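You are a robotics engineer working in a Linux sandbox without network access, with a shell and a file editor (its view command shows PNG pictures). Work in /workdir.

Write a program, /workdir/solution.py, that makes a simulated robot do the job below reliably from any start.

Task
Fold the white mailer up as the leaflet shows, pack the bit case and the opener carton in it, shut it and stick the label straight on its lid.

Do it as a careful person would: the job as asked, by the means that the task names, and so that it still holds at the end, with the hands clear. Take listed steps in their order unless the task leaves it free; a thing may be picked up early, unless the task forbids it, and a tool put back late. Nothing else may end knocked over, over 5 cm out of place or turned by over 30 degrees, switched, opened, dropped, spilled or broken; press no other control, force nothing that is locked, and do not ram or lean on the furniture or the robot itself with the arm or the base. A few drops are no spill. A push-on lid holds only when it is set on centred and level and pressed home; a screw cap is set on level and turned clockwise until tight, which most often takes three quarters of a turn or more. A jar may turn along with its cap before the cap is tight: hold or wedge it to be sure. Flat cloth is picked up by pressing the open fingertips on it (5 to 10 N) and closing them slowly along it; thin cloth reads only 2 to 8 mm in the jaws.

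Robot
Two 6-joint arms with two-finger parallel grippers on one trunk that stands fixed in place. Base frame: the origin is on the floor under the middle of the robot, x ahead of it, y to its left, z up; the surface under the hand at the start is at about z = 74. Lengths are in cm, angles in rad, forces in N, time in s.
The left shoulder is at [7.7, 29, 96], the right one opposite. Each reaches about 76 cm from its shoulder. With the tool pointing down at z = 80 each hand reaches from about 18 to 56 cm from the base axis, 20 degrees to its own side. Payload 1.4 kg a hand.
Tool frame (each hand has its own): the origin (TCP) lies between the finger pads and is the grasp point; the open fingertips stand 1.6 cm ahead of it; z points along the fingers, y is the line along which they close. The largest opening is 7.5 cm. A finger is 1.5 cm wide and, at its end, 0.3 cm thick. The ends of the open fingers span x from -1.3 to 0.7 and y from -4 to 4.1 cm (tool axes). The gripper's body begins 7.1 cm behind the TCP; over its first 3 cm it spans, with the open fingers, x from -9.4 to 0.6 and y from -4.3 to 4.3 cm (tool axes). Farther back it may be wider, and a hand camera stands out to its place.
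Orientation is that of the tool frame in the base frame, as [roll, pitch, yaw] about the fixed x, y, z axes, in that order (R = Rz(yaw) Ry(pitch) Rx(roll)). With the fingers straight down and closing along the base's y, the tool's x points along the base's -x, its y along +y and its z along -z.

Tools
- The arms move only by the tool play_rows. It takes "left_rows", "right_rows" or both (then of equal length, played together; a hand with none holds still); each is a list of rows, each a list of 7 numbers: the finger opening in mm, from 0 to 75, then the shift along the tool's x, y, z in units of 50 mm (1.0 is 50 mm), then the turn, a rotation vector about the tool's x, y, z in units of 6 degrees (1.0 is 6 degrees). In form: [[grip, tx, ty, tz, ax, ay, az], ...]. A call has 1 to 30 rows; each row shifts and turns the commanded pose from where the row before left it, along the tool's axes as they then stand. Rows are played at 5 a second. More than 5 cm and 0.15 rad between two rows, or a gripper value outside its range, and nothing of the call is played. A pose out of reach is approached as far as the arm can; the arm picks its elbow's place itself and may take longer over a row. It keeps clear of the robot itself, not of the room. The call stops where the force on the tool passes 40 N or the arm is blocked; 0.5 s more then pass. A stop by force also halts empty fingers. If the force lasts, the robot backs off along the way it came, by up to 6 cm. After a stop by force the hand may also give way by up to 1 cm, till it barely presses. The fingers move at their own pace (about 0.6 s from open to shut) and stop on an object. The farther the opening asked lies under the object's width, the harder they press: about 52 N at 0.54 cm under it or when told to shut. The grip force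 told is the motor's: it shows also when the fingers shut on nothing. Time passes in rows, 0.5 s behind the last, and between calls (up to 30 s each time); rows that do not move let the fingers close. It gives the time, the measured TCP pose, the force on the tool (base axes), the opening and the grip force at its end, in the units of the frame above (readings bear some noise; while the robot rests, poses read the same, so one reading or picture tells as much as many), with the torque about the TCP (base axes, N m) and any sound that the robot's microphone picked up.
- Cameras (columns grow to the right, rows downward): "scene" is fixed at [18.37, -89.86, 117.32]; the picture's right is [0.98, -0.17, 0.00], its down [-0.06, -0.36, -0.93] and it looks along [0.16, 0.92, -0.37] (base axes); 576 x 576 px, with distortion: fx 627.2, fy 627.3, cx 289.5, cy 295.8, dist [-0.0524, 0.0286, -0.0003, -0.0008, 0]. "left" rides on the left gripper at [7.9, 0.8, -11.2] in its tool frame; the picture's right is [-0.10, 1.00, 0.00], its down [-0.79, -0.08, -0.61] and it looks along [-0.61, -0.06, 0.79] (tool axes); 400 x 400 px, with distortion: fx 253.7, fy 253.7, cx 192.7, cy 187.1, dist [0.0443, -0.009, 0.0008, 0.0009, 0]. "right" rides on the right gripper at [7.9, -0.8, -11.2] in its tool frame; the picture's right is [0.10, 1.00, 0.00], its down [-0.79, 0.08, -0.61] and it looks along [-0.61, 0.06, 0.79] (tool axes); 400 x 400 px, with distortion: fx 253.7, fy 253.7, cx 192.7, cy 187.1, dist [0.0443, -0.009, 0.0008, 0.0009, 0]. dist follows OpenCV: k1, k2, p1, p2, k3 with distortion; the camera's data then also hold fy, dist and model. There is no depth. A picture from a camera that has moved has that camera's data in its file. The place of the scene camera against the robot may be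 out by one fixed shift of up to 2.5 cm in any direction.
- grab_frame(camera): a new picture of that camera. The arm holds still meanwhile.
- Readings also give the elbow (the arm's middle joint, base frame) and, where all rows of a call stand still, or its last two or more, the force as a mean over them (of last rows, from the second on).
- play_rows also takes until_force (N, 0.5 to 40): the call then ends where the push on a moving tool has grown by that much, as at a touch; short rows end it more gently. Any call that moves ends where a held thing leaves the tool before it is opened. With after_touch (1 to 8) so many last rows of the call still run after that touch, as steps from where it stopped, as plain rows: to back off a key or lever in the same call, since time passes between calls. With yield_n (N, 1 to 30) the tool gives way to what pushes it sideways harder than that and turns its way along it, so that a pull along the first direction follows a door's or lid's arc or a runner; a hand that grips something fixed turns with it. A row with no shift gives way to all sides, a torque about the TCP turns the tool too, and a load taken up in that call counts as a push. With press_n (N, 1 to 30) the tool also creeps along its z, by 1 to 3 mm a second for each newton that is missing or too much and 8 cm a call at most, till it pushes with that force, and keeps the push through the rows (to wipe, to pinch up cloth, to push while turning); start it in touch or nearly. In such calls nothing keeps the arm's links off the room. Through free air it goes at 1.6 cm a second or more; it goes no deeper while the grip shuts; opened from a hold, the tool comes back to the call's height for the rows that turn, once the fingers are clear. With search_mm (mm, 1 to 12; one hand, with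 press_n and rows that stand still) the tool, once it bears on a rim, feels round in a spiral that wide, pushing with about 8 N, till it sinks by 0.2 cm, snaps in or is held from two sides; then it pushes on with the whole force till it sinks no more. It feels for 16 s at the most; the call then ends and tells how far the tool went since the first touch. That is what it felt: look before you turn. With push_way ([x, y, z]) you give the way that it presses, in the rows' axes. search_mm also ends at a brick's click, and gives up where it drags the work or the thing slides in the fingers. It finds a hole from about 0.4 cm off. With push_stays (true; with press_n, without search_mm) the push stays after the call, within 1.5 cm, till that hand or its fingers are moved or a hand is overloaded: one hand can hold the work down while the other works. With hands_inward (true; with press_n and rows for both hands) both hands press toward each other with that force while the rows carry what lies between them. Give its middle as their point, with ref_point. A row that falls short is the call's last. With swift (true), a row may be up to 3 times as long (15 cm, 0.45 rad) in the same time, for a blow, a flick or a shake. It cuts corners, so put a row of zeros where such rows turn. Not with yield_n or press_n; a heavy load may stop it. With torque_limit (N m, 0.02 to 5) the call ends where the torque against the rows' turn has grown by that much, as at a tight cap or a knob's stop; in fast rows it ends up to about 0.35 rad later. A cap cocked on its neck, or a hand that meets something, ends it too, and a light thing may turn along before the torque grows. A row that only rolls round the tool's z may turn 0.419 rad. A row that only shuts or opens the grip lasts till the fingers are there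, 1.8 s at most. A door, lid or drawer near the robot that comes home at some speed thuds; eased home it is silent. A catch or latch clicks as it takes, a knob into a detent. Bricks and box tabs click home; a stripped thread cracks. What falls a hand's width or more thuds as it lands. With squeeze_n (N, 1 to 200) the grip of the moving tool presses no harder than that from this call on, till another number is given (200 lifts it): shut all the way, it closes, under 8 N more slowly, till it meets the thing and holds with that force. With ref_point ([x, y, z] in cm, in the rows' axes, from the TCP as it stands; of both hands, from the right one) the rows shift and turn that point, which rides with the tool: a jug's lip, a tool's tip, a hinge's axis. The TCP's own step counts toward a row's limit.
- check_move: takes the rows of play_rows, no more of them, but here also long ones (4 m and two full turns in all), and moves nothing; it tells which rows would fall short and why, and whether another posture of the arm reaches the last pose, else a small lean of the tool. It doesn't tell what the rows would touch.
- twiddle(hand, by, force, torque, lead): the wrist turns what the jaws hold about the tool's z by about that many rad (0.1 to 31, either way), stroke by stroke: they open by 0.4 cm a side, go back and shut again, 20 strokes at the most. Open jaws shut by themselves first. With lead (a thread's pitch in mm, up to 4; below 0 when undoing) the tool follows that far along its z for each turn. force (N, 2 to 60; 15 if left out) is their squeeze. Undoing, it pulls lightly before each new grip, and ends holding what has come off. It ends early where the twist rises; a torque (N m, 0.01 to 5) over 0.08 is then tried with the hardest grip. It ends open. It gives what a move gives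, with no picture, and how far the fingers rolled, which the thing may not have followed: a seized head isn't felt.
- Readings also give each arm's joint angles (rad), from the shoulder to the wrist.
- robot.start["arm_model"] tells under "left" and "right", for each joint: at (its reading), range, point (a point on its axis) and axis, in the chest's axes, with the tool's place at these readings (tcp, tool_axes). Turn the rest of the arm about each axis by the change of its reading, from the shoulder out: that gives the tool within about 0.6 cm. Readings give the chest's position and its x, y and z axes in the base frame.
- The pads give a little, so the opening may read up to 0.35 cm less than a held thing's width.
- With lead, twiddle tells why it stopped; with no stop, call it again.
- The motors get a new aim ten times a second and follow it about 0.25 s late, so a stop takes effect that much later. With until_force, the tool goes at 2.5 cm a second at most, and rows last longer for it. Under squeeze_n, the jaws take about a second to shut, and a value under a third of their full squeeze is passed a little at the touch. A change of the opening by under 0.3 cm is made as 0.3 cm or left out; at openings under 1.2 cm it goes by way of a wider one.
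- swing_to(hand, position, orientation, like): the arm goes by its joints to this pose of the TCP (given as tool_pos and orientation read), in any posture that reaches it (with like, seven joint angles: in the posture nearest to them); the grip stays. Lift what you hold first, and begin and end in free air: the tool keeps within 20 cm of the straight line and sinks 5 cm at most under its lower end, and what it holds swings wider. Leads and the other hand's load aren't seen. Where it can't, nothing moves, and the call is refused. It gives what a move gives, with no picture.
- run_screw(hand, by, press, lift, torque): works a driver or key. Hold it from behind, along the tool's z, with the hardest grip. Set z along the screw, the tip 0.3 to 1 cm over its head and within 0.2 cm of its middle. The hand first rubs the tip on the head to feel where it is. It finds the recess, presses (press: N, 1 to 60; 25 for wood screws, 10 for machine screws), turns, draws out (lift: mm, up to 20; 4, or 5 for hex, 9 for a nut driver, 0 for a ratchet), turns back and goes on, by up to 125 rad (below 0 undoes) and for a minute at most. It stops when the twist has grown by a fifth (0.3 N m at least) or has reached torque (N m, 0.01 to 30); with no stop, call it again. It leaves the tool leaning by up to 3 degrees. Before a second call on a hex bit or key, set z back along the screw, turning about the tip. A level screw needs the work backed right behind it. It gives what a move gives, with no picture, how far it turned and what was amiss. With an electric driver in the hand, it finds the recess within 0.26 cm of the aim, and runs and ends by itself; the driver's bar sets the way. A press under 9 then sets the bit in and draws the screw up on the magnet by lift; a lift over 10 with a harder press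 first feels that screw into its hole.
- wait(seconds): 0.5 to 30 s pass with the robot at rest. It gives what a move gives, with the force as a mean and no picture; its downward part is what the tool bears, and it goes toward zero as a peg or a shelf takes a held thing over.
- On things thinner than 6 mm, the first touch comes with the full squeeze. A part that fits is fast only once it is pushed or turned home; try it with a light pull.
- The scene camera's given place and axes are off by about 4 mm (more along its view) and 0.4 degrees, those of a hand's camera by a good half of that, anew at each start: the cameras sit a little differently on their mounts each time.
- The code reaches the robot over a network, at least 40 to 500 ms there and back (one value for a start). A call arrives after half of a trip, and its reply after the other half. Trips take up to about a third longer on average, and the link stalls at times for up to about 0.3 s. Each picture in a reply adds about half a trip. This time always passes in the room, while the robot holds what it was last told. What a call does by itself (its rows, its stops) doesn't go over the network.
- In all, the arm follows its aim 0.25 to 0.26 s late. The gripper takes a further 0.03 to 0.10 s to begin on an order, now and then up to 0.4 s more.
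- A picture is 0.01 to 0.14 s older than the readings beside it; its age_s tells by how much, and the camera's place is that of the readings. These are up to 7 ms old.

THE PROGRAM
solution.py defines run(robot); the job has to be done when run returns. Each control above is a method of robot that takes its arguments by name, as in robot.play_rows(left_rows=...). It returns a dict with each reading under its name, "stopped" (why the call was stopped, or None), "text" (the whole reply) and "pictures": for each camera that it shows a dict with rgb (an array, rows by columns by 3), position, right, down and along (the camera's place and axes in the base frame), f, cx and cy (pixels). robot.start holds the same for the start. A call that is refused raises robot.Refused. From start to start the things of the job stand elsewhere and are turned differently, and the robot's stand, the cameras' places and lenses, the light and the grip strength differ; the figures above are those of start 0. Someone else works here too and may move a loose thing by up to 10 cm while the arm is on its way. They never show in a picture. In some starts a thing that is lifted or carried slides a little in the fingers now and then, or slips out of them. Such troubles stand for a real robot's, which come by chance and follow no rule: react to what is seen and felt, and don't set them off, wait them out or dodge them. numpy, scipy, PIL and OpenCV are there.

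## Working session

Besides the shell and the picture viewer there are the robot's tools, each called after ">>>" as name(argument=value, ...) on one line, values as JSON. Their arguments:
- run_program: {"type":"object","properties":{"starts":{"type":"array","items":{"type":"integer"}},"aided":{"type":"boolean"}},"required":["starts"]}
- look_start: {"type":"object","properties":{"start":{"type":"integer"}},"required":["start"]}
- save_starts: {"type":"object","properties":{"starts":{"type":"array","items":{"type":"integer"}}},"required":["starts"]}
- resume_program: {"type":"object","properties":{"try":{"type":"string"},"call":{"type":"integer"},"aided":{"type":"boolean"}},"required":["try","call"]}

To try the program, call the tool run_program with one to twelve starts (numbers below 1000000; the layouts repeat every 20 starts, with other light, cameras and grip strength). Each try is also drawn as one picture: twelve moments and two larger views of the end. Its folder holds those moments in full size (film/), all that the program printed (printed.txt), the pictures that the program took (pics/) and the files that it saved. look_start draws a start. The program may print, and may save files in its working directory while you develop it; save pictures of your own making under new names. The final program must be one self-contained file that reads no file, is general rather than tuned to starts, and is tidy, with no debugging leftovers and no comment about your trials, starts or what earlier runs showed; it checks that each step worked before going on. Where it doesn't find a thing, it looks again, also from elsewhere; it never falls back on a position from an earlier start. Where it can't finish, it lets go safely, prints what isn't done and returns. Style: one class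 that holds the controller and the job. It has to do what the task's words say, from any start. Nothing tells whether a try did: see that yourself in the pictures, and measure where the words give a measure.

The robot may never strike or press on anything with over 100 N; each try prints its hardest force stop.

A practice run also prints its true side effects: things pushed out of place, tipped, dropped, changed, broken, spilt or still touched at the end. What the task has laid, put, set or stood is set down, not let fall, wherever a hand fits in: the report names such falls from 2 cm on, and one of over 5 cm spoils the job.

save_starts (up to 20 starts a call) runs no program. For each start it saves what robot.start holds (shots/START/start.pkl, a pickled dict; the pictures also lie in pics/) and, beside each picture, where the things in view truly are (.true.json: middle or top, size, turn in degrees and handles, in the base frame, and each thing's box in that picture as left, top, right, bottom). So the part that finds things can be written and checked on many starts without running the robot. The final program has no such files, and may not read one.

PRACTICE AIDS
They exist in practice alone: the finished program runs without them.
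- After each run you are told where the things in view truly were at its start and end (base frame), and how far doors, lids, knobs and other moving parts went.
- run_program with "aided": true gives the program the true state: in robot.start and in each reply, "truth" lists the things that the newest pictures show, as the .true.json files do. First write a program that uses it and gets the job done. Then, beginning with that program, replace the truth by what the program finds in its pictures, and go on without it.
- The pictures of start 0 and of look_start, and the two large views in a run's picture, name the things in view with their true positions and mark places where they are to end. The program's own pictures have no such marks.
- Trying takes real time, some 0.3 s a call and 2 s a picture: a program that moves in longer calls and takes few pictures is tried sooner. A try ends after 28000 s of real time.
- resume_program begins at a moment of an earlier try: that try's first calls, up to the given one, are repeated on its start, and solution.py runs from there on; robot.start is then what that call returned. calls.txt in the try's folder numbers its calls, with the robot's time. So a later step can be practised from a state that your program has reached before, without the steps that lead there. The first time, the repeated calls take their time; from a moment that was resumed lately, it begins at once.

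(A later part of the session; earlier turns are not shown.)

```bash
cd /workdir && cat src/3_control.py
```

```text
# ---------------------------------------------------------------- the job

# Left-hand poses (point, yaw, pitch, roll) from which the flat blank is seen; the right hand mirrors them.
WIDE_STATIONS = [((11, 12, 13), 10, 10, 0), ((-4, 20, 16), 5, 0, -55), ((-4, 15, 17), -40, 40, 5),
                 ((4, 24, 15), -50, 55, 0), ((12, 16, 13), -105, 0, 10)]
CLOSE_STATIONS = [((0, 12, 7), -100, 25, -20), ((14, 17, 10), -105, -10, 0), ((12, 9, 10), -110, 40, 5),
                  ((-8, 21, 20), -60, 40, 20), ((7, 10, 6), -30, 50, 15), ((6, 15, 9), 20, 65, -5),
                  ((7, 7, 10), 25, 45, -60), ((-10, 7, 11), 5, -10, -45)]
LOOKOUT = ((-1, 21, 15), -70, 25, 0)
OTHER_LOOKOUTS = ((-3, 20, 21), -55, 5, 0), ((2, 27, 19), -70, 20, 0)
PARKED = ((-3, 36, 18), -60, 30, 0)

# Where the mailer is put for the walls and the left side, for the right side, for the tuck flap and for the rest.
FIRST_PLACE, SECOND_PLACE, TUCK_PLACE, LAST_PLACE = vec(39, 3, 8), vec(38, 16.5, 0), vec(37, 3, 0), vec(39, 9, 7)

# Grip force for what is packed, in the order of packing, and where along the label the fingertips take it.
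ITEMS = {'bit case': 20, 'opener carton': 10}
LABEL_GRIP = -2.5

# Outer wall, wall top, inner wall, front ear and back ear of a side whose tabs are in their slots.
LOCKED_SIDE = (90, 79, 100, 89, 89)

WING_DOUBTS = {'left wing': (2, 15, 30)}
WINGS_DOUBTS = {'lid': range(-30, 46, 15), 'left wing': (10, 40, 65, 95), 'right wing': (10, 40, 65, 95)}
LID_DOUBTS = {'lid': range(10, 95, 12), 'tuck': (45, 60, 88)}


def side_doubts(hand):
    return {f'{hand} outer': (0, 16, 33, 50, 90), f'{hand} top': (0, 15, 38, 81), f'{hand} inner': (0, 30, 70, 98)}


class MailerJob:
    def __init__(self, robot):
        self.robot = robot
        self.reading = robot.start
        self.errors = {LEFT: np.zeros(24), RIGHT: np.zeros(24), 'scene': np.zeros(6)}
        self.sightings, self.blank_frames = [], []
        self.wood_hues = {camera: [] for camera in self.errors}
        self.box, self.flat_place, self.table_front = ORIGIN.copy(), None, 21
        self.folds = dict.fromkeys(PANELS, 0.0)
        self.items = {}
        self.carried = self.label_hold = None
        self.clicks = self.carton_offset = 0
        self.grips = {hand: 10 * self.opening(hand) for hand in HANDS}
        self.commanded, self.aims = {}, {}
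        for hand in HANDS:
            self.rest(hand)

    # ------------------------------------------------------------ controller

    @staticmethod
    def expect(condition, complaint):
        if not condition:
            raise RuntimeError(complaint)

    def opening(self, hand):
        return self.reading[f'{hand}_opening']

    def read_pose(self, hand):
        return (vec(*self.reading[f'{hand}_tool_pos']),
                Rotation.from_euler('xyz', self.reading[f'{hand}_orientation']).as_matrix())

    def corrected(self, hand, tcp, axes):
        q = inverse(hand, tcp, axes)[0]
        return true_pose(hand, q, gravity_torques(hand, q), self.errors[hand])

    def tip(self, hand, frame=None):
        """The way at which the hand is, in the given frame or the box frame."""
        frame = self.box if frame is None else frame
        tcp, axes = self.corrected(hand, *self.read_pose(hand))
        return to_frame(frame, tcp + axes @ TIP), rot_z(-frame[2]) @ axes

    def aim(self, hand, frame=None):
        """The way to which the hand was last sent, without its force."""
        frame = self.box if frame is None else frame
        return to_frame(frame, self.aims[hand][0]), rot_z(-frame[2]) @ self.aims[hand][1]

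    def rest(self, hand):
        """Take the place where the hand is as the start of its next move."""
        self.commanded[hand] = self.read_pose(hand)
        self.aims[hand] = way_to_base(ORIGIN, self.tip(hand, ORIGIN))

    def command_for(self, hand, tip, axes, force):
        """The pose to ask for so that the soft, misreading arm stands at the tip pose and exerts the force."""
        goal = tip - axes @ TIP
        tcp, turn = goal, axes
        for _ in range(3):
            got = self.corrected(hand, tcp, turn)
            tcp, turn = tcp + goal - got[0], axes @ got[1].T @ turn
        if not force.any():
            return tcp, turn
        q = inverse(hand, tcp, turn)[0]
        _, _, points, directions = forward(hand, q)
        torques = np.cross(directions, tcp + turn @ TIP - points) @ force / 100
        return forward(hand, q + torques / JOINT_STIFFNESS)[:2]

    def slack(self, hand, ways, frame):
        """How much room (rad) the joints have at these ways; less near the trunk or far aside, where a wall may be."""
        poses = [self.command_for(hand, *way_to_base(frame, way)) for way in ways]
        aside = max(abs(tcp - axes @ WRIST_TO_TCP)[1] for tcp, axes in poses)
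        return min(0.25, *(min(inverse(hand, *pose)[1], trunk_gap(*pose) / 12) for pose in poses)) - max(aside - 41, 0) / 100

    def rows_to(self, poses):
        """Rows for each hand that lead from its commanded pose to the given one."""
        gaps = np.array([gap(self.commanded[hand], pose) for hand, pose in poses.items()])
        count = int((gaps / (4.9, 0.147)).max()) + 1
        rows = {hand: [] for hand in poses}
        for hand, pose in poses.items():
            first = last = self.commanded[hand]
            for i in range(count):
                now = blend(first, pose, (i + 1) / count)
                shift, turn = (now[0] - last[0]) @ last[1], rotation_vector(last[1].T @ now[1])
                rows[hand].append(np.r_[self.grips[hand], shift / 5, np.degrees(turn) / 6].tolist())
                last = now
            self.commanded[hand] = pose
        return rows

    def play(self, path, **options):
        """Play a list of {hand: pose}. Returns why it stopped early, or None; a stop relaxes both arms."""
        parts = [self.rows_to(poses) for poses in path]
        rows = {hand: [row for part in parts for row in part[hand]] for hand in path[0]}
        for first in range(0, max(map(len, rows.values())), 30):
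            self.reading = self.robot.play_rows(
                **{f'{hand}_rows': rows[hand][first:first + 30] for hand in rows}, **options)
            self.clicks += str(self.reading.get('heard')).count('click')
            stop = self.reading['stopped'] or ('out of reach' if 'out of reach' in self.reading['text'] else None)
            if self.reading['stopped']:
                self.commanded = {hand: self.read_pose(hand) for hand in HANDS}
            if stop:
                for hand in rows:
                    self.rest(hand)
                return str(stop)
        return None

    def move(self, routes, grip=None, step=2.5, free=False, frame=None, loaded=False, **options):
        """Take the hands through their ways together; a shorter route waits at its end.

        After a move through free air, part of the lag that is left is made up in the next move.
        A loaded move ends where the held thing leaves the hand.
        """
        frame = self.box if frame is None else frame
        path = []
        for leg in range(max(map(len, routes.values()))):
            goals = {hand: way_to_base(frame, ways[min(leg, len(ways) - 1)]) for hand, ways in routes.items()}
            count = 1
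            for hand, goal in goals.items():
                distance, turn = gap(self.aims[hand], goal)
                load = np.linalg.norm(goal[2] - self.aims[hand][2])
                count = max(count, *np.ceil([distance / step, (turn + 0.012 * load) / 0.12, load / 5]).astype(int))
            path += [{hand: self.command_for(hand, *blend(self.aims[hand], goal, (i + 1) / count))
                      for hand, goal in goals.items()} for i in range(count)]
            self.aims.update(goals)
        if grip is not None:
            self.grips.update(dict.fromkeys(routes, float(np.clip(grip, 0, 75))))
        stop = self.play(path, **options)
        while stop and ('held thing' in stop or (free and stop == 'out of reach')):
            if loaded:
                return self.wait(0.5)
            behind = [sum(gap(self.commanded[hand], poses[hand])[0] for hand in routes) for poses in path]
            path = path[np.argmin(behind) + 1:]
            stop = path and self.play(path, **options)
        self.expect(not stop, f'a move was stopped ({stop})')
        self.aims.update(goals)
        if free:
            for hand in routes:
                poses = self.commanded[hand], self.read_pose(hand)
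                self.commanded[hand] = blend(*poses, 0.6 / max(gap(*poses)[0], 1))

    def go(self, hand, *ways, **options):
        self.move({hand: ways}, **options)

    def both(self, route, **options):
        self.move({hand: route(hand) for hand in HANDS}, **options)

    def swing(self, hand, way, frame=None):
        """Ways from the hand's aim to the given way that are straight in joint space and do not dip."""
        frame = self.box if frame is None else frame
        ends = self.aims[hand], way_to_base(frame, way)
        q = [inverse(hand, end[0] - end[1] @ TIP, end[1])[0] for end in ends]
        ways = []
        for part in (0.25, 0.5, 0.75):
            tcp, axes = forward(hand, q[0] + part * (q[1] - q[0]))[:2]
            tip = tcp + axes @ TIP
            tip[2] = max(tip[2], min(ends[0][0][2], ends[1][0][2]))
            ways.append((to_frame(frame, tip), rot_z(-frame[2]) @ axes))
        return ways + [way]

    def fly(self, hand, *ways, frame=None, **options):
        """A free move to the first way by the joints, and on through the others."""
        self.go(hand, *self.swing(hand, ways[0], frame), *ways[1:], frame=frame, **{'step': 4, 'free': True, **options})

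    def set_grip(self, grip, *hands, **options):
        self.grips.update(dict.fromkeys(hands, float(np.clip(grip, 0, 75))))
        self.play([{hand: self.commanded[hand] for hand in hands}], **options)

    def holds(self, hand, least=0.12, most=0.45):
        return self.grips[hand] == 0 and least <= self.opening(hand) <= most

    def pinch(self, hand, what, least=0.12, most=0.45, **options):
        self.set_grip(0, hand, **options)
        self.expect(self.holds(hand, least, most), f'the {hand} hand missed {what}')

    def press(self, hand, ways, force, **options):
        """Come down on the last of the ways, feel the height there and bear on it."""
        *approach, way = ways
        self.go(hand, *approach, shifted(way, z=1.5), free=True, **options)
        self.go(hand, shifted(way, z=-0.4), step=0.7)
        felt = shifted(way, z=self.tip(hand)[0][2] - way[0][2])
        self.go(hand, pushing(felt, force))
        missing = force - self.reading[f'{hand}_contact_force'][2]
        if missing > 6:
            self.go(hand, pushing(felt, force + min(missing, 12) - 3))

    def back_out(self, hand):
        """Open a pinch, draw the fingers back in their own plane and raise them over the walls."""
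        point, axes = self.tip(hand)

        def way_out(turn):
            back = point - 7 * axes @ rot_y(turn)[:, 2]
            return [(np.maximum(back, (-np.inf, -np.inf, z)), axes) for z in (point[2], 15)]

        self.go(hand, (point, axes))
        if 0.1 < self.opening(hand) < 5:
            self.set_grip(10 * self.opening(hand) + 25, hand, squeeze_n=200)
        if point[2] < 15 or abs(point[1]) < 15:
            routes = map(way_out, (0, 25, -25, 50, -50))
            self.go(hand, *max(routes, key=lambda ways: min(self.slack(hand, ways, self.box), 0.02)), free=True)

    def wait(self, seconds):
        self.reading = self.robot.wait(seconds=seconds)

    # ------------------------------------------------------------ seeing

    def develop(self, camera, picture):
        """The shot for a picture taken at the present readings."""
        left, _, right = np.linalg.svd(np.c_[picture['right'], picture['down'], picture['along']])
        mount = {'camera': camera, 'eye': vec(*picture['position']), 'axes': left @ right}
        if camera in HANDS:
            tcp, axes = self.read_pose(camera)
            q = inverse(camera, tcp, axes)[0]
            mount.update(eye=(mount['eye'] - tcp) @ axes, axes=axes.T @ mount['axes'],
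                         joints=q, torques=gravity_torques(camera, q))
        shot = {'fy': picture['f'], 'dist': np.zeros(5), **picture, 'mount': mount, 'table front': self.table_front}
        shot['eye'], shot['axes'] = camera_pose(mount, self.errors[camera])
        hue, shot['green'], shot['light'] = shades(picture['rgb'])
        hues, wood = self.wood_hues[camera], wood_hue(shot, hue)
        if wood is not None and len(hues) < 9:
            hues.append(wood)
        shot['hue'] = hue - (np.median(hues) if hues else -0.4)
        table = (np.abs(shot['hue']) < 0.12) & (shot['light'] > np.log(35))
        for shade, usual in (('green', -0.2), ('light', np.log(110))):
            shot[shade] -= np.median(shot[shade][table]) if table.sum() > 500 else usual
        return shot

    def shoot(self, camera):
        return self.develop(camera, self.robot.grab_frame(camera=camera)['pictures'][camera])

    def withdraw(self, *hands, to=LOOKOUT):
        """Open the hands and take them to where their cameras overlook the mailer, short of a wall on the left."""
        def route(hand):
            way = sided(hand, *to)
            return self.swing(hand, shifted(way, y=min(0, 31 - to_base(self.box, way[0])[1])))

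        self.move({hand: route(hand) for hand in hands}, grip=75, step=4, free=True)

    def shoot_past_fingers(self, camera):
        """A shot in which the camera's own fingers are blacked out."""
        shot = self.shoot(camera)
        if camera in HANDS:
            tips = TIP + np.outer((-0.5, 0.5), self.opening(camera) * EY)
            first, last = np.sort(project({**shot, **shot['mount']}, tips)[:, 0]).astype(int)
            shot['light'][262:] = shot['light'][140:, :first + 8] = shot['light'][140:, last - 8:] = -5
        return shot

    def look(self, doubts=None):
        """Bring the box frame and the folds up to date; if the view is poor, the idle hands look from elsewhere."""
        idle = [hand for hand in HANDS if self.grips[hand] == 75]
        for station in (None, *OTHER_LOOKOUTS):
            if station and idle:
                self.withdraw(*idle, to=station)
            prior = dict(self.folds, x=self.box[0], y=self.box[1], yaw=self.box[2])
            shots = [self.shoot_past_fingers(camera) for camera in self.errors]
            state = fit_mailer(shots, prior, doubts or {})
            if state:
                self.box, self.folds = frame_of(state), {name: state[name] for name in PANELS}
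                self.carton_offset = carton_offset(shots, self.box)
                return
        self.expect(False, 'the mailer is not seen clearly')

    def look_flat(self):
        """Find the flat blank again near where it was."""
        self.withdraw(*HANDS)
        shots = [self.shoot(camera) for camera in self.errors]
        frame, area = match_blank(shots, self.box, 16, 24)
        if area > 800:
            self.box = frame
        else:
            self.find_blank()
            shots = [self.shoot(camera) for camera in self.errors]
        state = flat_state(self.box)
        self.box = frame_of(fit_edges(shots, state, state, {'x': 2, 'y': 2, 'yaw': 4}, (0.15, 0.005), (8, 5, 3, 2))[0])

    def find_blank(self):
        """Search the whole table for the flat blank, if need be from several places."""
        for stand in (None, ((26, 22, 22), -25, 5, 0), ((30, 34, 18), -60, 20, 0), ((34, 12, 24), 0, -5, 0)):
            if stand:
                self.both(lambda hand: self.swing(hand, sided(hand, *stand), ORIGIN),
                          grip=75, step=4, free=True, frame=ORIGIN)
            shots = [self.shoot(camera) for camera in self.errors]
            frame, area = match_blank(shots, vec(35, -5, 0), 28, 60)
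            if area > 800:
                self.box = frame
                return
        self.expect(False, 'the flat mailer was not found')

    def survey(self, stations):
        """Look at the flat blank from the stations and calibrate arms and cameras on it."""
        index = len(self.blank_frames)
        frame = vec(np.clip(self.box[0], 32, 36), np.clip(self.box[1], -8, 8), 0)
        shots = []
        for number, station in enumerate(stations):
            self.both(lambda hand: self.swing(hand, sided(hand, *station), frame),
                      grip=75, step=4, free=True, frame=frame)
            shots += [self.shoot(camera) for camera in (self.errors if number == 1 else HANDS)]
        errors, frames = self.errors, self.blank_frames + [self.box]
        for _ in range(2):
            sightings = []
            for shot in shots:
                shot['eye'], shot['axes'] = camera_pose(shot['mount'], errors[shot['mount']['camera']])
                seen = locate_camera(shot, frames[-1])
                if seen:
                    sightings.append((shot['mount'], index, seen))
            errors, frames, misfits = calibrate(self.sightings + sightings, errors, frames)
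        for hand in HANDS:
            good = sum(mount['camera'] == hand and misfit < 7
                       for (mount, *_), misfit in zip(sightings, misfits[len(self.sightings):]))
            self.expect(good >= 0.7 * len(stations), 'the pictures of the flat mailer do not agree')
        self.sightings += sightings
        self.errors, self.blank_frames, self.box = errors, list(frames), frames[-1].copy()
        for hand in HANDS:
            self.aims[hand] = way_to_base(ORIGIN, self.tip(hand, ORIGIN))

    def overlook(self, hand, point, distance):
        """The way, in the base frame, from which the hand's camera best looks down on the point."""
        def way(yaw, pitch):
            axes = tool(yaw, pitch)
            return point - axes @ (3.5 - 0.3 * distance, 0, distance), axes

        def merit(choice):
            return self.slack(hand, [way(*choice)], ORIGIN) - abs(choice[1] + 15) / 400 - abs(choice[0]) / 3000

        return way(*max(itertools.product(range(-60, 61, 20), range(-15, 46, 10)), key=merit))

    def find(self, hand, name, near=None):
        """Look for a thing on the hand's side of the table, and again from close above till it is seen whole."""
        height = LABEL_HEIGHT if name == 'label' else 0
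        places = [vec(x, SIDE[hand] * y, height) for x, y in ((42, 34), (34, 24), (52, 26), (48, 44), (32, 42))]
        for place in ([] if near is None else [vec(*near[:2], height)]) + places:
            distance = 12 if near is not None and (place[:2] == near[:2]).all() else 22 - height
            for aside in (0, 0, 0, -4, 4):
                self.fly(hand, self.overlook(hand, place + (0, aside, 0), distance), grip=75, frame=ORIGIN)
                seen = spot(self.shoot_past_fingers(hand) if height else self.shoot(hand), name, height)
                if not seen or seen[1] > 9 or SIDE[hand] * seen[0][1] < 0:
                    break
                if seen[1] < 1 and np.linalg.norm(seen[0][:2] - place[:2]) < 4 and distance == 12:
                    return seen[0]
                place, distance = vec(*seen[0][:2], height), 12
        self.expect(False, f'the {name} was not found')
```

```bash
cd /workdir && sed -n 1,400p src/4_steps.py
```

```text
    # ------------------------------------------------------------ making room

    def item_grasp(self, item, target):
        """Tool axes, in the item's frame, and the target frame that leave the left arm most room to move."""
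        choices = []
        for end, target_end, pitch in itertools.product((0, 180), (0, 180), (15, 30, 0, -12, 42)):
            axes, there = tool(end, pitch), target + vec(0, 0, target_end)
            room = min(self.slack(LEFT, [(z * EZ, axes) for z in (0.6, 9)], frame) for frame in (item, there))
            choices.append((room - abs(pitch - 15) / 500, axes, there))
        return max(choices, key=lambda choice: choice[0])[1:]

    def pick(self, name, target):
        """Grip the item and lift it a little. Returns the tool axes, and the target frame for that grip."""
        def check():
            seen = spot(self.shoot(LEFT), name)
            self.expect(seen and seen[1] < 2.4 and (np.abs(wrap(seen[0] - item, 180)) < (1.2, 1.2, 10)).all(),
                        f'the {name} has moved')

        item = self.items[name] = self.find(LEFT, name, self.items.get(name))
        axes, there = self.item_grasp(item, target)
        self.fly(LEFT, (7 * EZ, axes), (3.2 * EZ, axes), grip=75, frame=item)
        check()
        self.go(LEFT, (0.7 * EZ, axes), step=0.3, frame=item, until_force=15)
        check()
        self.grip_item(name)
        self.carried = name, axes, self.tip(LEFT)[0][2]
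        self.carry([(3.7 * EZ, axes)], item)
        return axes, there

    def grip_item(self, name):
        self.pinch(LEFT, f'the {name}', *SIZES[name][1] + vec(-0.5, 0.3), squeeze_n=ITEMS[name])

    def carry(self, ways, frame, step=2.5):
        """Move the held item; if it slips out, note where that was."""
        name = self.carried[0]
        self.go(LEFT, *ways, step=step, frame=frame, loaded=True)
        if not self.holds(LEFT, *SIZES[name][1] + vec(-0.5, 0.3)):
            self.items[name], self.carried = self.tip(LEFT, ORIGIN)[0] * (1, 1, 0), None
            self.expect(False, f'the {name} slipped from the fingers')

    def set_down(self, frame, level):
        """See where the item that hangs over the frame sits in the fingers, and lower it into its place."""
        name, axes, overhang = self.carried
        point, shot = self.tip(LEFT, frame)[0], self.shoot(LEFT)
        seen, aim = spot(shot, name, point[2] - overhang), frame
        if seen and seen[1] < 1.4:
            middle = shot['eye'][:2] + (seen[0][:2] - shot['eye'][:2]) * SIZES[name][0] / seen[2]
            aim = frame + vec(*to_base(frame, point)[:2] - middle, wrap(frame[2] - seen[0][2], 180))
        self.carry([(z * EZ, axes) for z in (point[2], level + min(overhang, 0.6) - 0.1)], aim, step=1)
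        self.set_grip(10 * self.opening(LEFT) + 10, LEFT, squeeze_n=200)
        self.items[name], self.carried = frame, None
        self.go(LEFT, (10 * EZ, axes), free=True, frame=aim)

    def clear_table(self):
        """Set the things to be packed aside if they lie where the mailer will be folded."""
        def corners(name, frame):
            return to_base(frame, SIZES[name] * list(itertools.product((-.5, 0, .5), (-.5, .5), (0,))))[:, :2]

        places = self.items
        places.update({name: self.find(LEFT, name, places.get(name)) for name in ITEMS})
        for (name, other), wish in zip(itertools.permutations(ITEMS), ((36, 34, 0), (49, 34, 0))):
            if corners(name, places[name])[:, 1].min() > 30:
                continue
            taken = np.vstack([corners(other, places[other]), to_base(self.box, RIM_POINTS)[:, :2]])
            sites = [vec(x, *site) for x in range(35, 56, 2) for site in ((35, 0), (39, 0), (37.5, 90))]
            site = max(sites, key=lambda site: min(np.linalg.norm(
                corners(name, site)[:, None] - taken, axis=2).min(), 3.3) - 0.03 * np.abs(site - wish).sum())
            axes, site = self.pick(name, site)
            self.carry(self.swing(LEFT, (3.7 * EZ, axes), site), site)
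            self.set_down(site, 0)

    def slide(self, target):
        """Slide the flat blank towards the target frame, with the fingertips of both hands on its side flaps."""
        def touch(hand, part=0, z=0):
            point, axes = sided(hand, (3.5, 12, CARD + 0.3 + z), -60, 8, 0)
            return to_base(self.box + (target - self.box) * part, point) - TABLE * EZ, axes

        def dragged(hand):
            ways = [touch(hand, part) for part in np.linspace(0, 1.15, 6)]
            lead = (ways[-1][0] - ways[0][0]) / max(gap(ways[0], ways[-1])[0], 1)
            return [shifted(way, *1.5 * lead) for way in ways]

        self.both(lambda hand: self.swing(hand, touch(hand, z=6), ORIGIN) + [touch(hand, z=1.2)],
                  grip=0, step=4, free=True, frame=ORIGIN)
        self.both(lambda hand: [touch(hand)] * 6, frame=ORIGIN, press_n=3)
        self.both(dragged, step=1.2, frame=ORIGIN, press_n=3)
        self.box = target.copy()
        for hand in HANDS:
            self.rest(hand)
        self.both(lambda hand: [shifted(self.aim(hand), z=z) for z in (2, 7)], free=True)

    def centre(self):
        """Bring the flat blank square in front of the robot."""
        for _ in range(10):
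            self.look_flat()
            if (np.abs(self.box - self.flat_place) < (0.9, 2, 4)).all():
                return
            self.slide(self.flat_place)
        self.expect(False, 'the flat mailer does not slide')

    # ------------------------------------------------------------ front and back walls

    def lift_wing(self, radius):
        """Crease the left wing so that it stands clear of the table and a finger fits under it."""
        axes = tool(14, 25, -8)

        def finger(y, z):
            way = by_finger((vec(17.5, y, z), axes), np.sign(axes[1, 1]), 45)
            return way[0] + 0.6 * axes[:, 0] * np.sign(axes[2, 0]), axes

        self.fly(LEFT, finger(14.1, 8), finger(14.1, 1.2), grip=45)
        hold = vec(15.5, 2, 0.6), tool(20, 26, 34)
        self.press(RIGHT, self.swing(RIGHT, shifted(hold, -1.5, -2, 7)) + [hold], 18, grip=0, step=4)
        self.go(LEFT, finger(14.1, -0.7), step=0.5)
        level = self.tip(LEFT)[0][2] - finger(14.1, 0)[0][2] + 0.12
        self.go(LEFT, finger(14.1, level), finger(8.15 + radius, level), step=0.5)
        self.go(LEFT, *[finger(4.4 + radius + 3.75 * cos(angle), level + 5.03 * sin(angle))
                        for angle in (1.5, 3, 4.5, 6, *np.linspace(8, 50, 7))], finger(14.8, 5), step=1.2)
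        self.go(RIGHT, hold, shifted(hold, x=-2, z=5), free=True)
        self.folds['left wing'] = 14
        self.withdraw(*HANDS)
        self.look(WING_DOUBTS)

    def raise_lid(self):
        """Lift the lid by its wing till it stays off the table, then swing it upright on a finger and pinch it."""
        def under(x, y, z):
            return by_finger((vec(x, y, z), tool(22, 0, -68)), 1, 75)

        self.fly(LEFT, under(15.5, 17, 7), under(15.5, 16, 1.5), grip=75)
        hold = vec(-3.5, -7, 0.65), tool(90, 44)
        self.press(RIGHT, self.swing(RIGHT, shifted(hold, z=5.5)) + [hold], 22, grip=50)
        wing = self.folds['left wing']
        self.go(LEFT, under(15.5, 15, 0.3), under(17, wing_reach(wing), 0.3), step=0.7)
        self.go(LEFT, *[lid_lift(angle, wing=wing) for angle in range(6, 49, 6)], step=2)
        self.wait(2)
        self.go(LEFT, *[lid_lift(angle, wing=wing) for angle in (40, 30, 20, 10, 4)], lid_lift(4), step=2)
        self.go(LEFT, *[lid_lift(angle) for angle in (*range(12, 67, 9), 75, 85, 96)], step=2)
        for grip in (50, 25, 0):
            self.go(LEFT, lid_lift(96, grip), grip=grip)
        self.expect(self.holds(LEFT), 'the left hand missed the lid')
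        self.go(LEFT, lid_pinch(98, 98, 7))
        self.go(RIGHT, shifted(hold, z=1), shifted(hold, -2, -6, 7.5), free=True)
        self.folds.update({'back': 85, 'lid': 12, 'left wing': 6})

    def lid_angles(self):
        """The angles of the back wall and the lid from the table."""
        return self.folds['back'], self.folds['back'] + self.folds['lid']

    def take_lid(self, way):
        if gap(self.tip(LEFT), way)[0] > 3:
            self.fly(LEFT, shifted(way, y=11, z=2), grip=75)
        self.go(LEFT, way, step=1.5)
        self.pinch(LEFT, 'the lid')

    def drag_blank(self, pinch, trail):
        """Take the blank, by this pinch on its lid, to where it is folded; the floor trails behind the lid."""
        self.withdraw(RIGHT)
        target = FIRST_PLACE + (-0.3, -0.3, 1)
        for _ in range(3):
            self.box = target + trail
            self.go(LEFT, pushing(pinch, 2), step=1.5)
            self.expect(self.holds(LEFT), 'the lid slipped from the fingers')
            self.box = target.copy()
            self.withdraw(RIGHT)
            self.look({'back': (75, 85, 95), 'lid': (-10, 5, 20)})
            if (np.abs(self.box - target) < (0.8, 1.5, 4)).all():
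                break
            trail = trail + target - self.box

    def fold_back_wall(self):
        """Overbend the back wall so that it stays upright, and bend the lid back out of the way."""
        if self.folds['back'] < 35:
            if self.folds['back'] < 6:
                self.centre()
                for radius in (2.6, 2.1, 1.7):
                    if self.folds['left wing'] < 10:
                        self.lift_wing(radius)
                self.expect(self.folds['left wing'] >= 10, 'the wing slips off the finger')
            self.raise_lid()
        else:
            back, lid = self.lid_angles()
            self.take_lid(lid_pinch(back, lid))
            self.go(LEFT, *[lid_pinch(*angles, 7) for angles in np.linspace((back, lid), (98, 98), 6)], step=1.5)
        self.drag_blank(lid_pinch(98, 98), vec(4, 2.5, 3))
        self.go(LEFT, *[lid_pinch(angle, angle, 7) for angle in np.linspace(100, 137, 9)], step=1.5)
        self.expect(self.holds(LEFT), 'the lid slipped from the fingers')
        clear = vec(2, -14, 14), tool(65, 30, 4)
        self.fly(RIGHT, clear, back_push(136, off=4), grip=0, step=2.5)
        self.go(RIGHT, back_push(136), back_push(141, 12), step=1)
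        self.move({LEFT: [lid_pinch(149, 137), lid_pinch(157, 135)], RIGHT: [back_push(149, 20), back_push(157, 28)]},
                  step=0.5)
        self.wait(2)
        self.go(LEFT, *[lid_pinch(154, lid) for lid in (127, 117, 107)], step=1)
        self.wait(4)
        self.go(LEFT, lid_pinch(154, 127))
        self.move({LEFT: [lid_pinch(147, 121, 3), lid_pinch(139, 115, 7)],
                   RIGHT: [back_push(149, 14), back_push(141, 8)]}, step=0.5)
        self.go(RIGHT, back_push(138, off=4), clear, free=True)
        self.go(LEFT, *[lid_pinch(angle, angle - 24, 4) for angle in np.linspace(134, 96, 8)], step=2)
        self.go(LEFT, lid_pinch(96, 72), grip=50)
        self.folds.update({'back': 95, 'lid': -30, 'left wing': 10, 'left back ear': -42, 'right back ear': -42})
        self.withdraw(RIGHT)
        self.look()
        self.expect(self.folds['back'] > 84 and self.folds['lid'] < -12, 'the back wall springs back')

    def raise_front_wall(self):
        """Lift the blank by its lid to get a finger under the front wall, and turn that wall upright."""
        back = self.folds['back']
        lid = back + self.folds['lid'] + 5

        def held(lift):
            return shifted(lid_pinch(back, lid), z=lift)

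        def wall(angle, force=0, radius=3.3):
            return front_pinch(angle, force, radius, pitch=26, y=-5)

        def scoop(x, z, angle=44):
            return vec(x, -5, z) + 3.75 * slope(90 - angle), wall(angle)[1]

        self.take_lid(held(0))
        if (np.abs(self.box - FIRST_PLACE) > (2.2, 4, 8)).any():
            self.drag_blank(held(0), ORIGIN)
            self.go(LEFT, held(0))
        self.fly(RIGHT, (vec(-9, -9, 12), wall(70)[1]), scoop(-12.4, 3, 52), grip=75, step=2.5)
        self.go(RIGHT, scoop(-12.4, 0.9, 52))
        self.go(LEFT, held(3), held(6.8), step=1.5)
        self.go(RIGHT, scoop(-9.3, 0.9), step=1)
        self.go(LEFT, held(0.8), step=1.2)
        for grip in (50, 25, 0):
            self.go(RIGHT, blend(wall(44)[:2], scoop(-9.3, 0.9), grip / 75), grip=grip)
        self.expect(self.holds(RIGHT), 'the right hand missed the front wall')
        self.go(LEFT, held(0.3), grip=45)
        self.go(RIGHT, wall(50, 6), *[wall(angle, 10) for angle in (60, 75, 90)], step=1.5)
        self.go(LEFT, shifted(held(0), y=9, z=3), free=True)
        self.folds['front'] = 87
        self.withdraw(LEFT)
        self.box[0] += 1.5
        self.look()

    def fold_front_wall(self):
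        """Overbend the front wall while the left hand holds the floor down, and keep hold of that wall."""
        if self.folds['front'] < 38:
            self.raise_front_wall()
        hold = vec(2.6, 5.5, 0.65), tool(-90, 32, 8)
        self.fly(LEFT, shifted(hold, -2.6, 9.5, 9.5), shifted(hold, z=2.5), grip=0, step=2.5)
        self.press(LEFT, [hold], 23)
        if self.holds(RIGHT):
            self.go(RIGHT, front_pinch(88, 0, 3.8, 26, -5))
            self.set_grip(20, RIGHT)
            self.go(RIGHT, front_pinch(72, 0, 4.5, 26, -5), free=True)
        self.go(RIGHT, front_pinch(60, 0, 8, 26, -5), free=True)
        self.go(RIGHT, front_push(30, radius=7.5), front_push(30), grip=0, free=True)
        self.go(RIGHT, *[front_push(angle) for angle in np.linspace(50, 138, 9)],
                front_push(146, 14), front_push(156, 27), step=1.5)
        self.wait(6)
        self.go(RIGHT, *[front_push(angle) for angle in np.linspace(142, 72, 8)])
        self.folds.update({'front': 92, 'left front ear': -38, 'right front ear': -38})
        self.go(RIGHT, front_pinch(75, radius=8.5), free=True)
        self.take_front_wall()
        self.go(LEFT, shifted(hold, z=1), shifted(hold, -1.6, 0.5, 8.5), shifted(hold, -2, 10, 12), free=True)

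    def take_front_wall(self):
        angle = self.folds['front']
        self.fly(RIGHT, front_pinch(angle, radius=8.5), step=2.5)
        self.set_grip(35, RIGHT)
        self.go(RIGHT, front_pinch(angle), step=1.5)
        self.pinch(RIGHT, 'the front wall')
        self.go(RIGHT, front_pinch(92, 10))

    # ------------------------------------------------------------ side walls

    def fold_ears(self, hand):
        """Overbend the two ears on this hand's side, so that they stay turned in."""
        def back(angle, turned=None):
            turned = angle if turned is None else turned
            axes = sided(hand, ORIGIN, np.interp(turned, [-50, 30, 100], [0, 12, 35]),
                         np.interp(turned, [-50, 100], [5, -8]), -58)[1]
            return ear_point(hand, 'back', angle, 83), axes

        def front(angle, turned=None):
            roll = np.interp(angle if turned is None else turned, [110, 150], [0, -15])
            return ear_point(hand, 'front', angle, 90), sided(hand, ORIGIN, -75, 50, roll)[1]

        side = SIDE[hand]
        self.fly(hand, *[sided(hand, point, 0, 5, -58) for point in ((9, 20, 9), (11, 15, 2.4), (10.8, 11.6, 2.2))],
                 grip=0, step=2.5)
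        self.go(hand, *[back(angle) for angle in np.linspace(-30, 158, 11)], step=1.2)
        self.wait(4)
        self.go(hand, *[back(angle, 100) for angle in (130, 105, 80, 60)], shifted(back(60, 100), y=4 * side, z=3),
                step=1.5, free=True)
        self.go(hand, sided(hand, (-3, 20, 11), -30, 30, -25), shifted(front(-58), -2, 4 * side, 3),
                shifted(front(-58), x=-1), free=True)
        self.go(hand, *[front(angle) for angle in np.linspace(-40, 158, 11)], step=1.2)
        self.wait(4)
        self.go(hand, *[front(angle, 0) for angle in (130, 105, 80, 60)], shifted(front(60), y=4 * side, z=4),
                step=1.5, free=True)
        self.folds.update({f'{hand} front ear': 85, f'{hand} back ear': 87})

    def raise_flap(self, hand):
        """The other hand lifts the box for a moment, so that a finger gets under the long side flap."""
        holder, flap = OTHER[hand], [f'{hand} {name}' for name in ('outer', 'top', 'inner')]
        if holder == RIGHT:
            up = front_pinch(80, 6), front_pinch(62), shifted(front_pinch(62), z=3.5)
            down = front_pinch(64), front_pinch(90, 15)
        else:
            up, down = (side_pinch(LEFT), side_pinch(LEFT, 6.5)), (side_pinch(LEFT), side_pinch(LEFT, force=15))
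        self.fly(hand, flap_push(hand, 24, 9, -30), flap_push(hand, 25, 3, -40), flap_push(hand, 24.8, 1, -42),
                 grip=0, step=2.5)
        creased = sum(self.folds[name] for name in flap) > 45
        self.go(holder, *up)
        self.go(hand, flap_push(hand, 15 if creased else 20.6, 0.9, -50), step=1)
        with contextlib.suppress(RuntimeError):
            self.go(holder, down[0], step=1, until_force=20)
        self.expect(self.tip(holder)[0][2] < down[0][0][2] + 1, 'the mailer does not come down on the table')
        self.go(holder, down[1], step=1)
        if not creased:
            self.go(hand, flap_push(hand, 20.2, 2, -50), step=1.2)
            self.folds.update(dict.fromkeys(flap, 6))
            self.look()
            self.expect(sum(self.folds[name] for name in flap) > 7, 'the finger did not get under the side flap')
            self.go(hand, *[flap_push(hand, *place) for place in (
                (19.9, 3.6, -50), (18.2, 2.3, -52), (16.2, 1.1, -54), (15.7, 2.1, -54, 5))], step=0.8)
        self.expect(self.holds(holder, most=1.3), 'the mailer slipped from the fingers')

    def roll_flap(self, hand):
        """One finger stands the flap's outer wall up while the other rolls the rest over the ears and down inside."""
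        self.go(hand, flap_push(hand, 14.6, 2.9, -54, 12), flap_push(hand, 12.9, 4.2, -55, 20), step=0.8)
        for place in ((12.4, 4.6, -55, 24, 20), (11.9, 4.9, -55, 27, 38), (11.4, 5.1, -55, 30, 56)):
            self.go(hand, flap_push(hand, *place), grip=place[-1], step=0.7)
        self.go(hand, *[flap_push(hand, y, z, roll, 33, 60) for y, z, roll in (
            (10.7, 5.1, -45), (10.1, 4.9, -33), (9.8, 4.5, -23))], grip=60, step=0.7)
        for inner, outer in (((4, 5.8), (9.8, 4.3)), ((4.6, 4.2), (9.7, 3.7)), ((5.2, 3.2), (9.8, 3.3)),
                             ((6, 2.4), (9.8, 2.8)), ((6.8, 2.3), (9.8, 2.6))):
            way, grip = astride(hand, inner, outer)
            self.go(hand, way, grip=grip, step=0.5)
        self.go(hand, side_pinch(hand, 2.4, y=8.6, roll=5), grip=0)
        self.go(hand, side_pinch(hand, 2.4), step=0.15)
        self.expect(self.holds(hand, 0.7, 1.3), f'the {hand} side flap did not roll over')

    def guide_wall(self, hand):
        """Close the fingers to just the double wall's thickness, which puts its tabs over their slots."""
        for grip in (9.5, 9.5, 9.2, 9.8, 9.5):
            self.set_grip(13, hand)
            self.go(hand, palm_press(hand, 1.4), step=0.3)
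            self.set_grip(grip, hand)
            if self.opening(hand) < 0.975 and self.reading[f'{hand}_finger_force'] < 12:
                return

    def seat_tabs(self, hand):
        """Guide the double wall between the fingers and press on its top till both its tabs click into the floor."""
        offset = 0.8 * (self.tip(hand)[0][1] - self.aim(hand)[0][1])
        self.box[:2] = to_base(self.box, offset * EY)[:2]
        self.set_grip(13, hand)
        self.go(hand, blend(side_pinch(hand, 3.4), palm_press(hand, 2.6), 0.5), palm_press(hand, 2.4), step=0.7)
        for _ in range(4):
            if self.clicks >= 2:
                break
            self.guide_wall(hand)
            with contextlib.suppress(RuntimeError):
                for step in range(2, 16):
                    self.go(hand, palm_press(hand, 1.4 - 0.08 * step, 2.2 * step), step=0.15)
                    if self.clicks >= 2 or np.linalg.norm(self.reading[f'{hand}_contact_force']) > 33:
                        break
            self.go(hand, palm_press(hand, 1.6))
        self.set_grip(13, hand)
        self.set_grip(35, hand)
        self.go(hand, side_pinch(hand, 10.5), free=True)
        if self.clicks >= 2:
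            self.note_side(hand, *LOCKED_SIDE)

    def note_side(self, hand, *angles):
        names = (f'{hand} {name}' for name in ('outer', 'top', 'inner', 'front ear', 'back ear'))
        self.folds.update(zip(names, angles), front=89, back=85)

    def side_locked(self, hand):
        return min(self.folds[f'{hand} outer'], self.folds[f'{hand} inner']) > 80

    def fold_side(self, hand):
        ears = {f'{hand} {wall} ear': (-40, 0, 45, 85) for wall in ('front', 'back')}
        if not self.side_locked(hand):
            (self.hold_by_front if hand == LEFT else self.hold_by_side)()
            self.withdraw(hand)
            self.look()
            if min(self.folds[ear] for ear in ears) < 65:
                self.fold_ears(hand)
                self.withdraw(hand)
                self.look(ears)
                self.expect(min(self.folds[ear] for ear in ears) > 55, f'the {hand} ears spring back')
            self.clicks = 0
            self.raise_flap(hand)
            self.note_side(hand, 50, 38, 70, 85, 85)
            self.roll_flap(hand)
            self.seat_tabs(hand)
            self.withdraw(hand)
            self.look(side_doubts(hand))
        self.expect(self.side_locked(hand), f'the {hand} side wall does not lock')
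        self.note_side(hand, *LOCKED_SIDE)

    def hold_by_front(self):
        """The right hand, pinching the front wall, puts the box in its first place and holds it down."""
```

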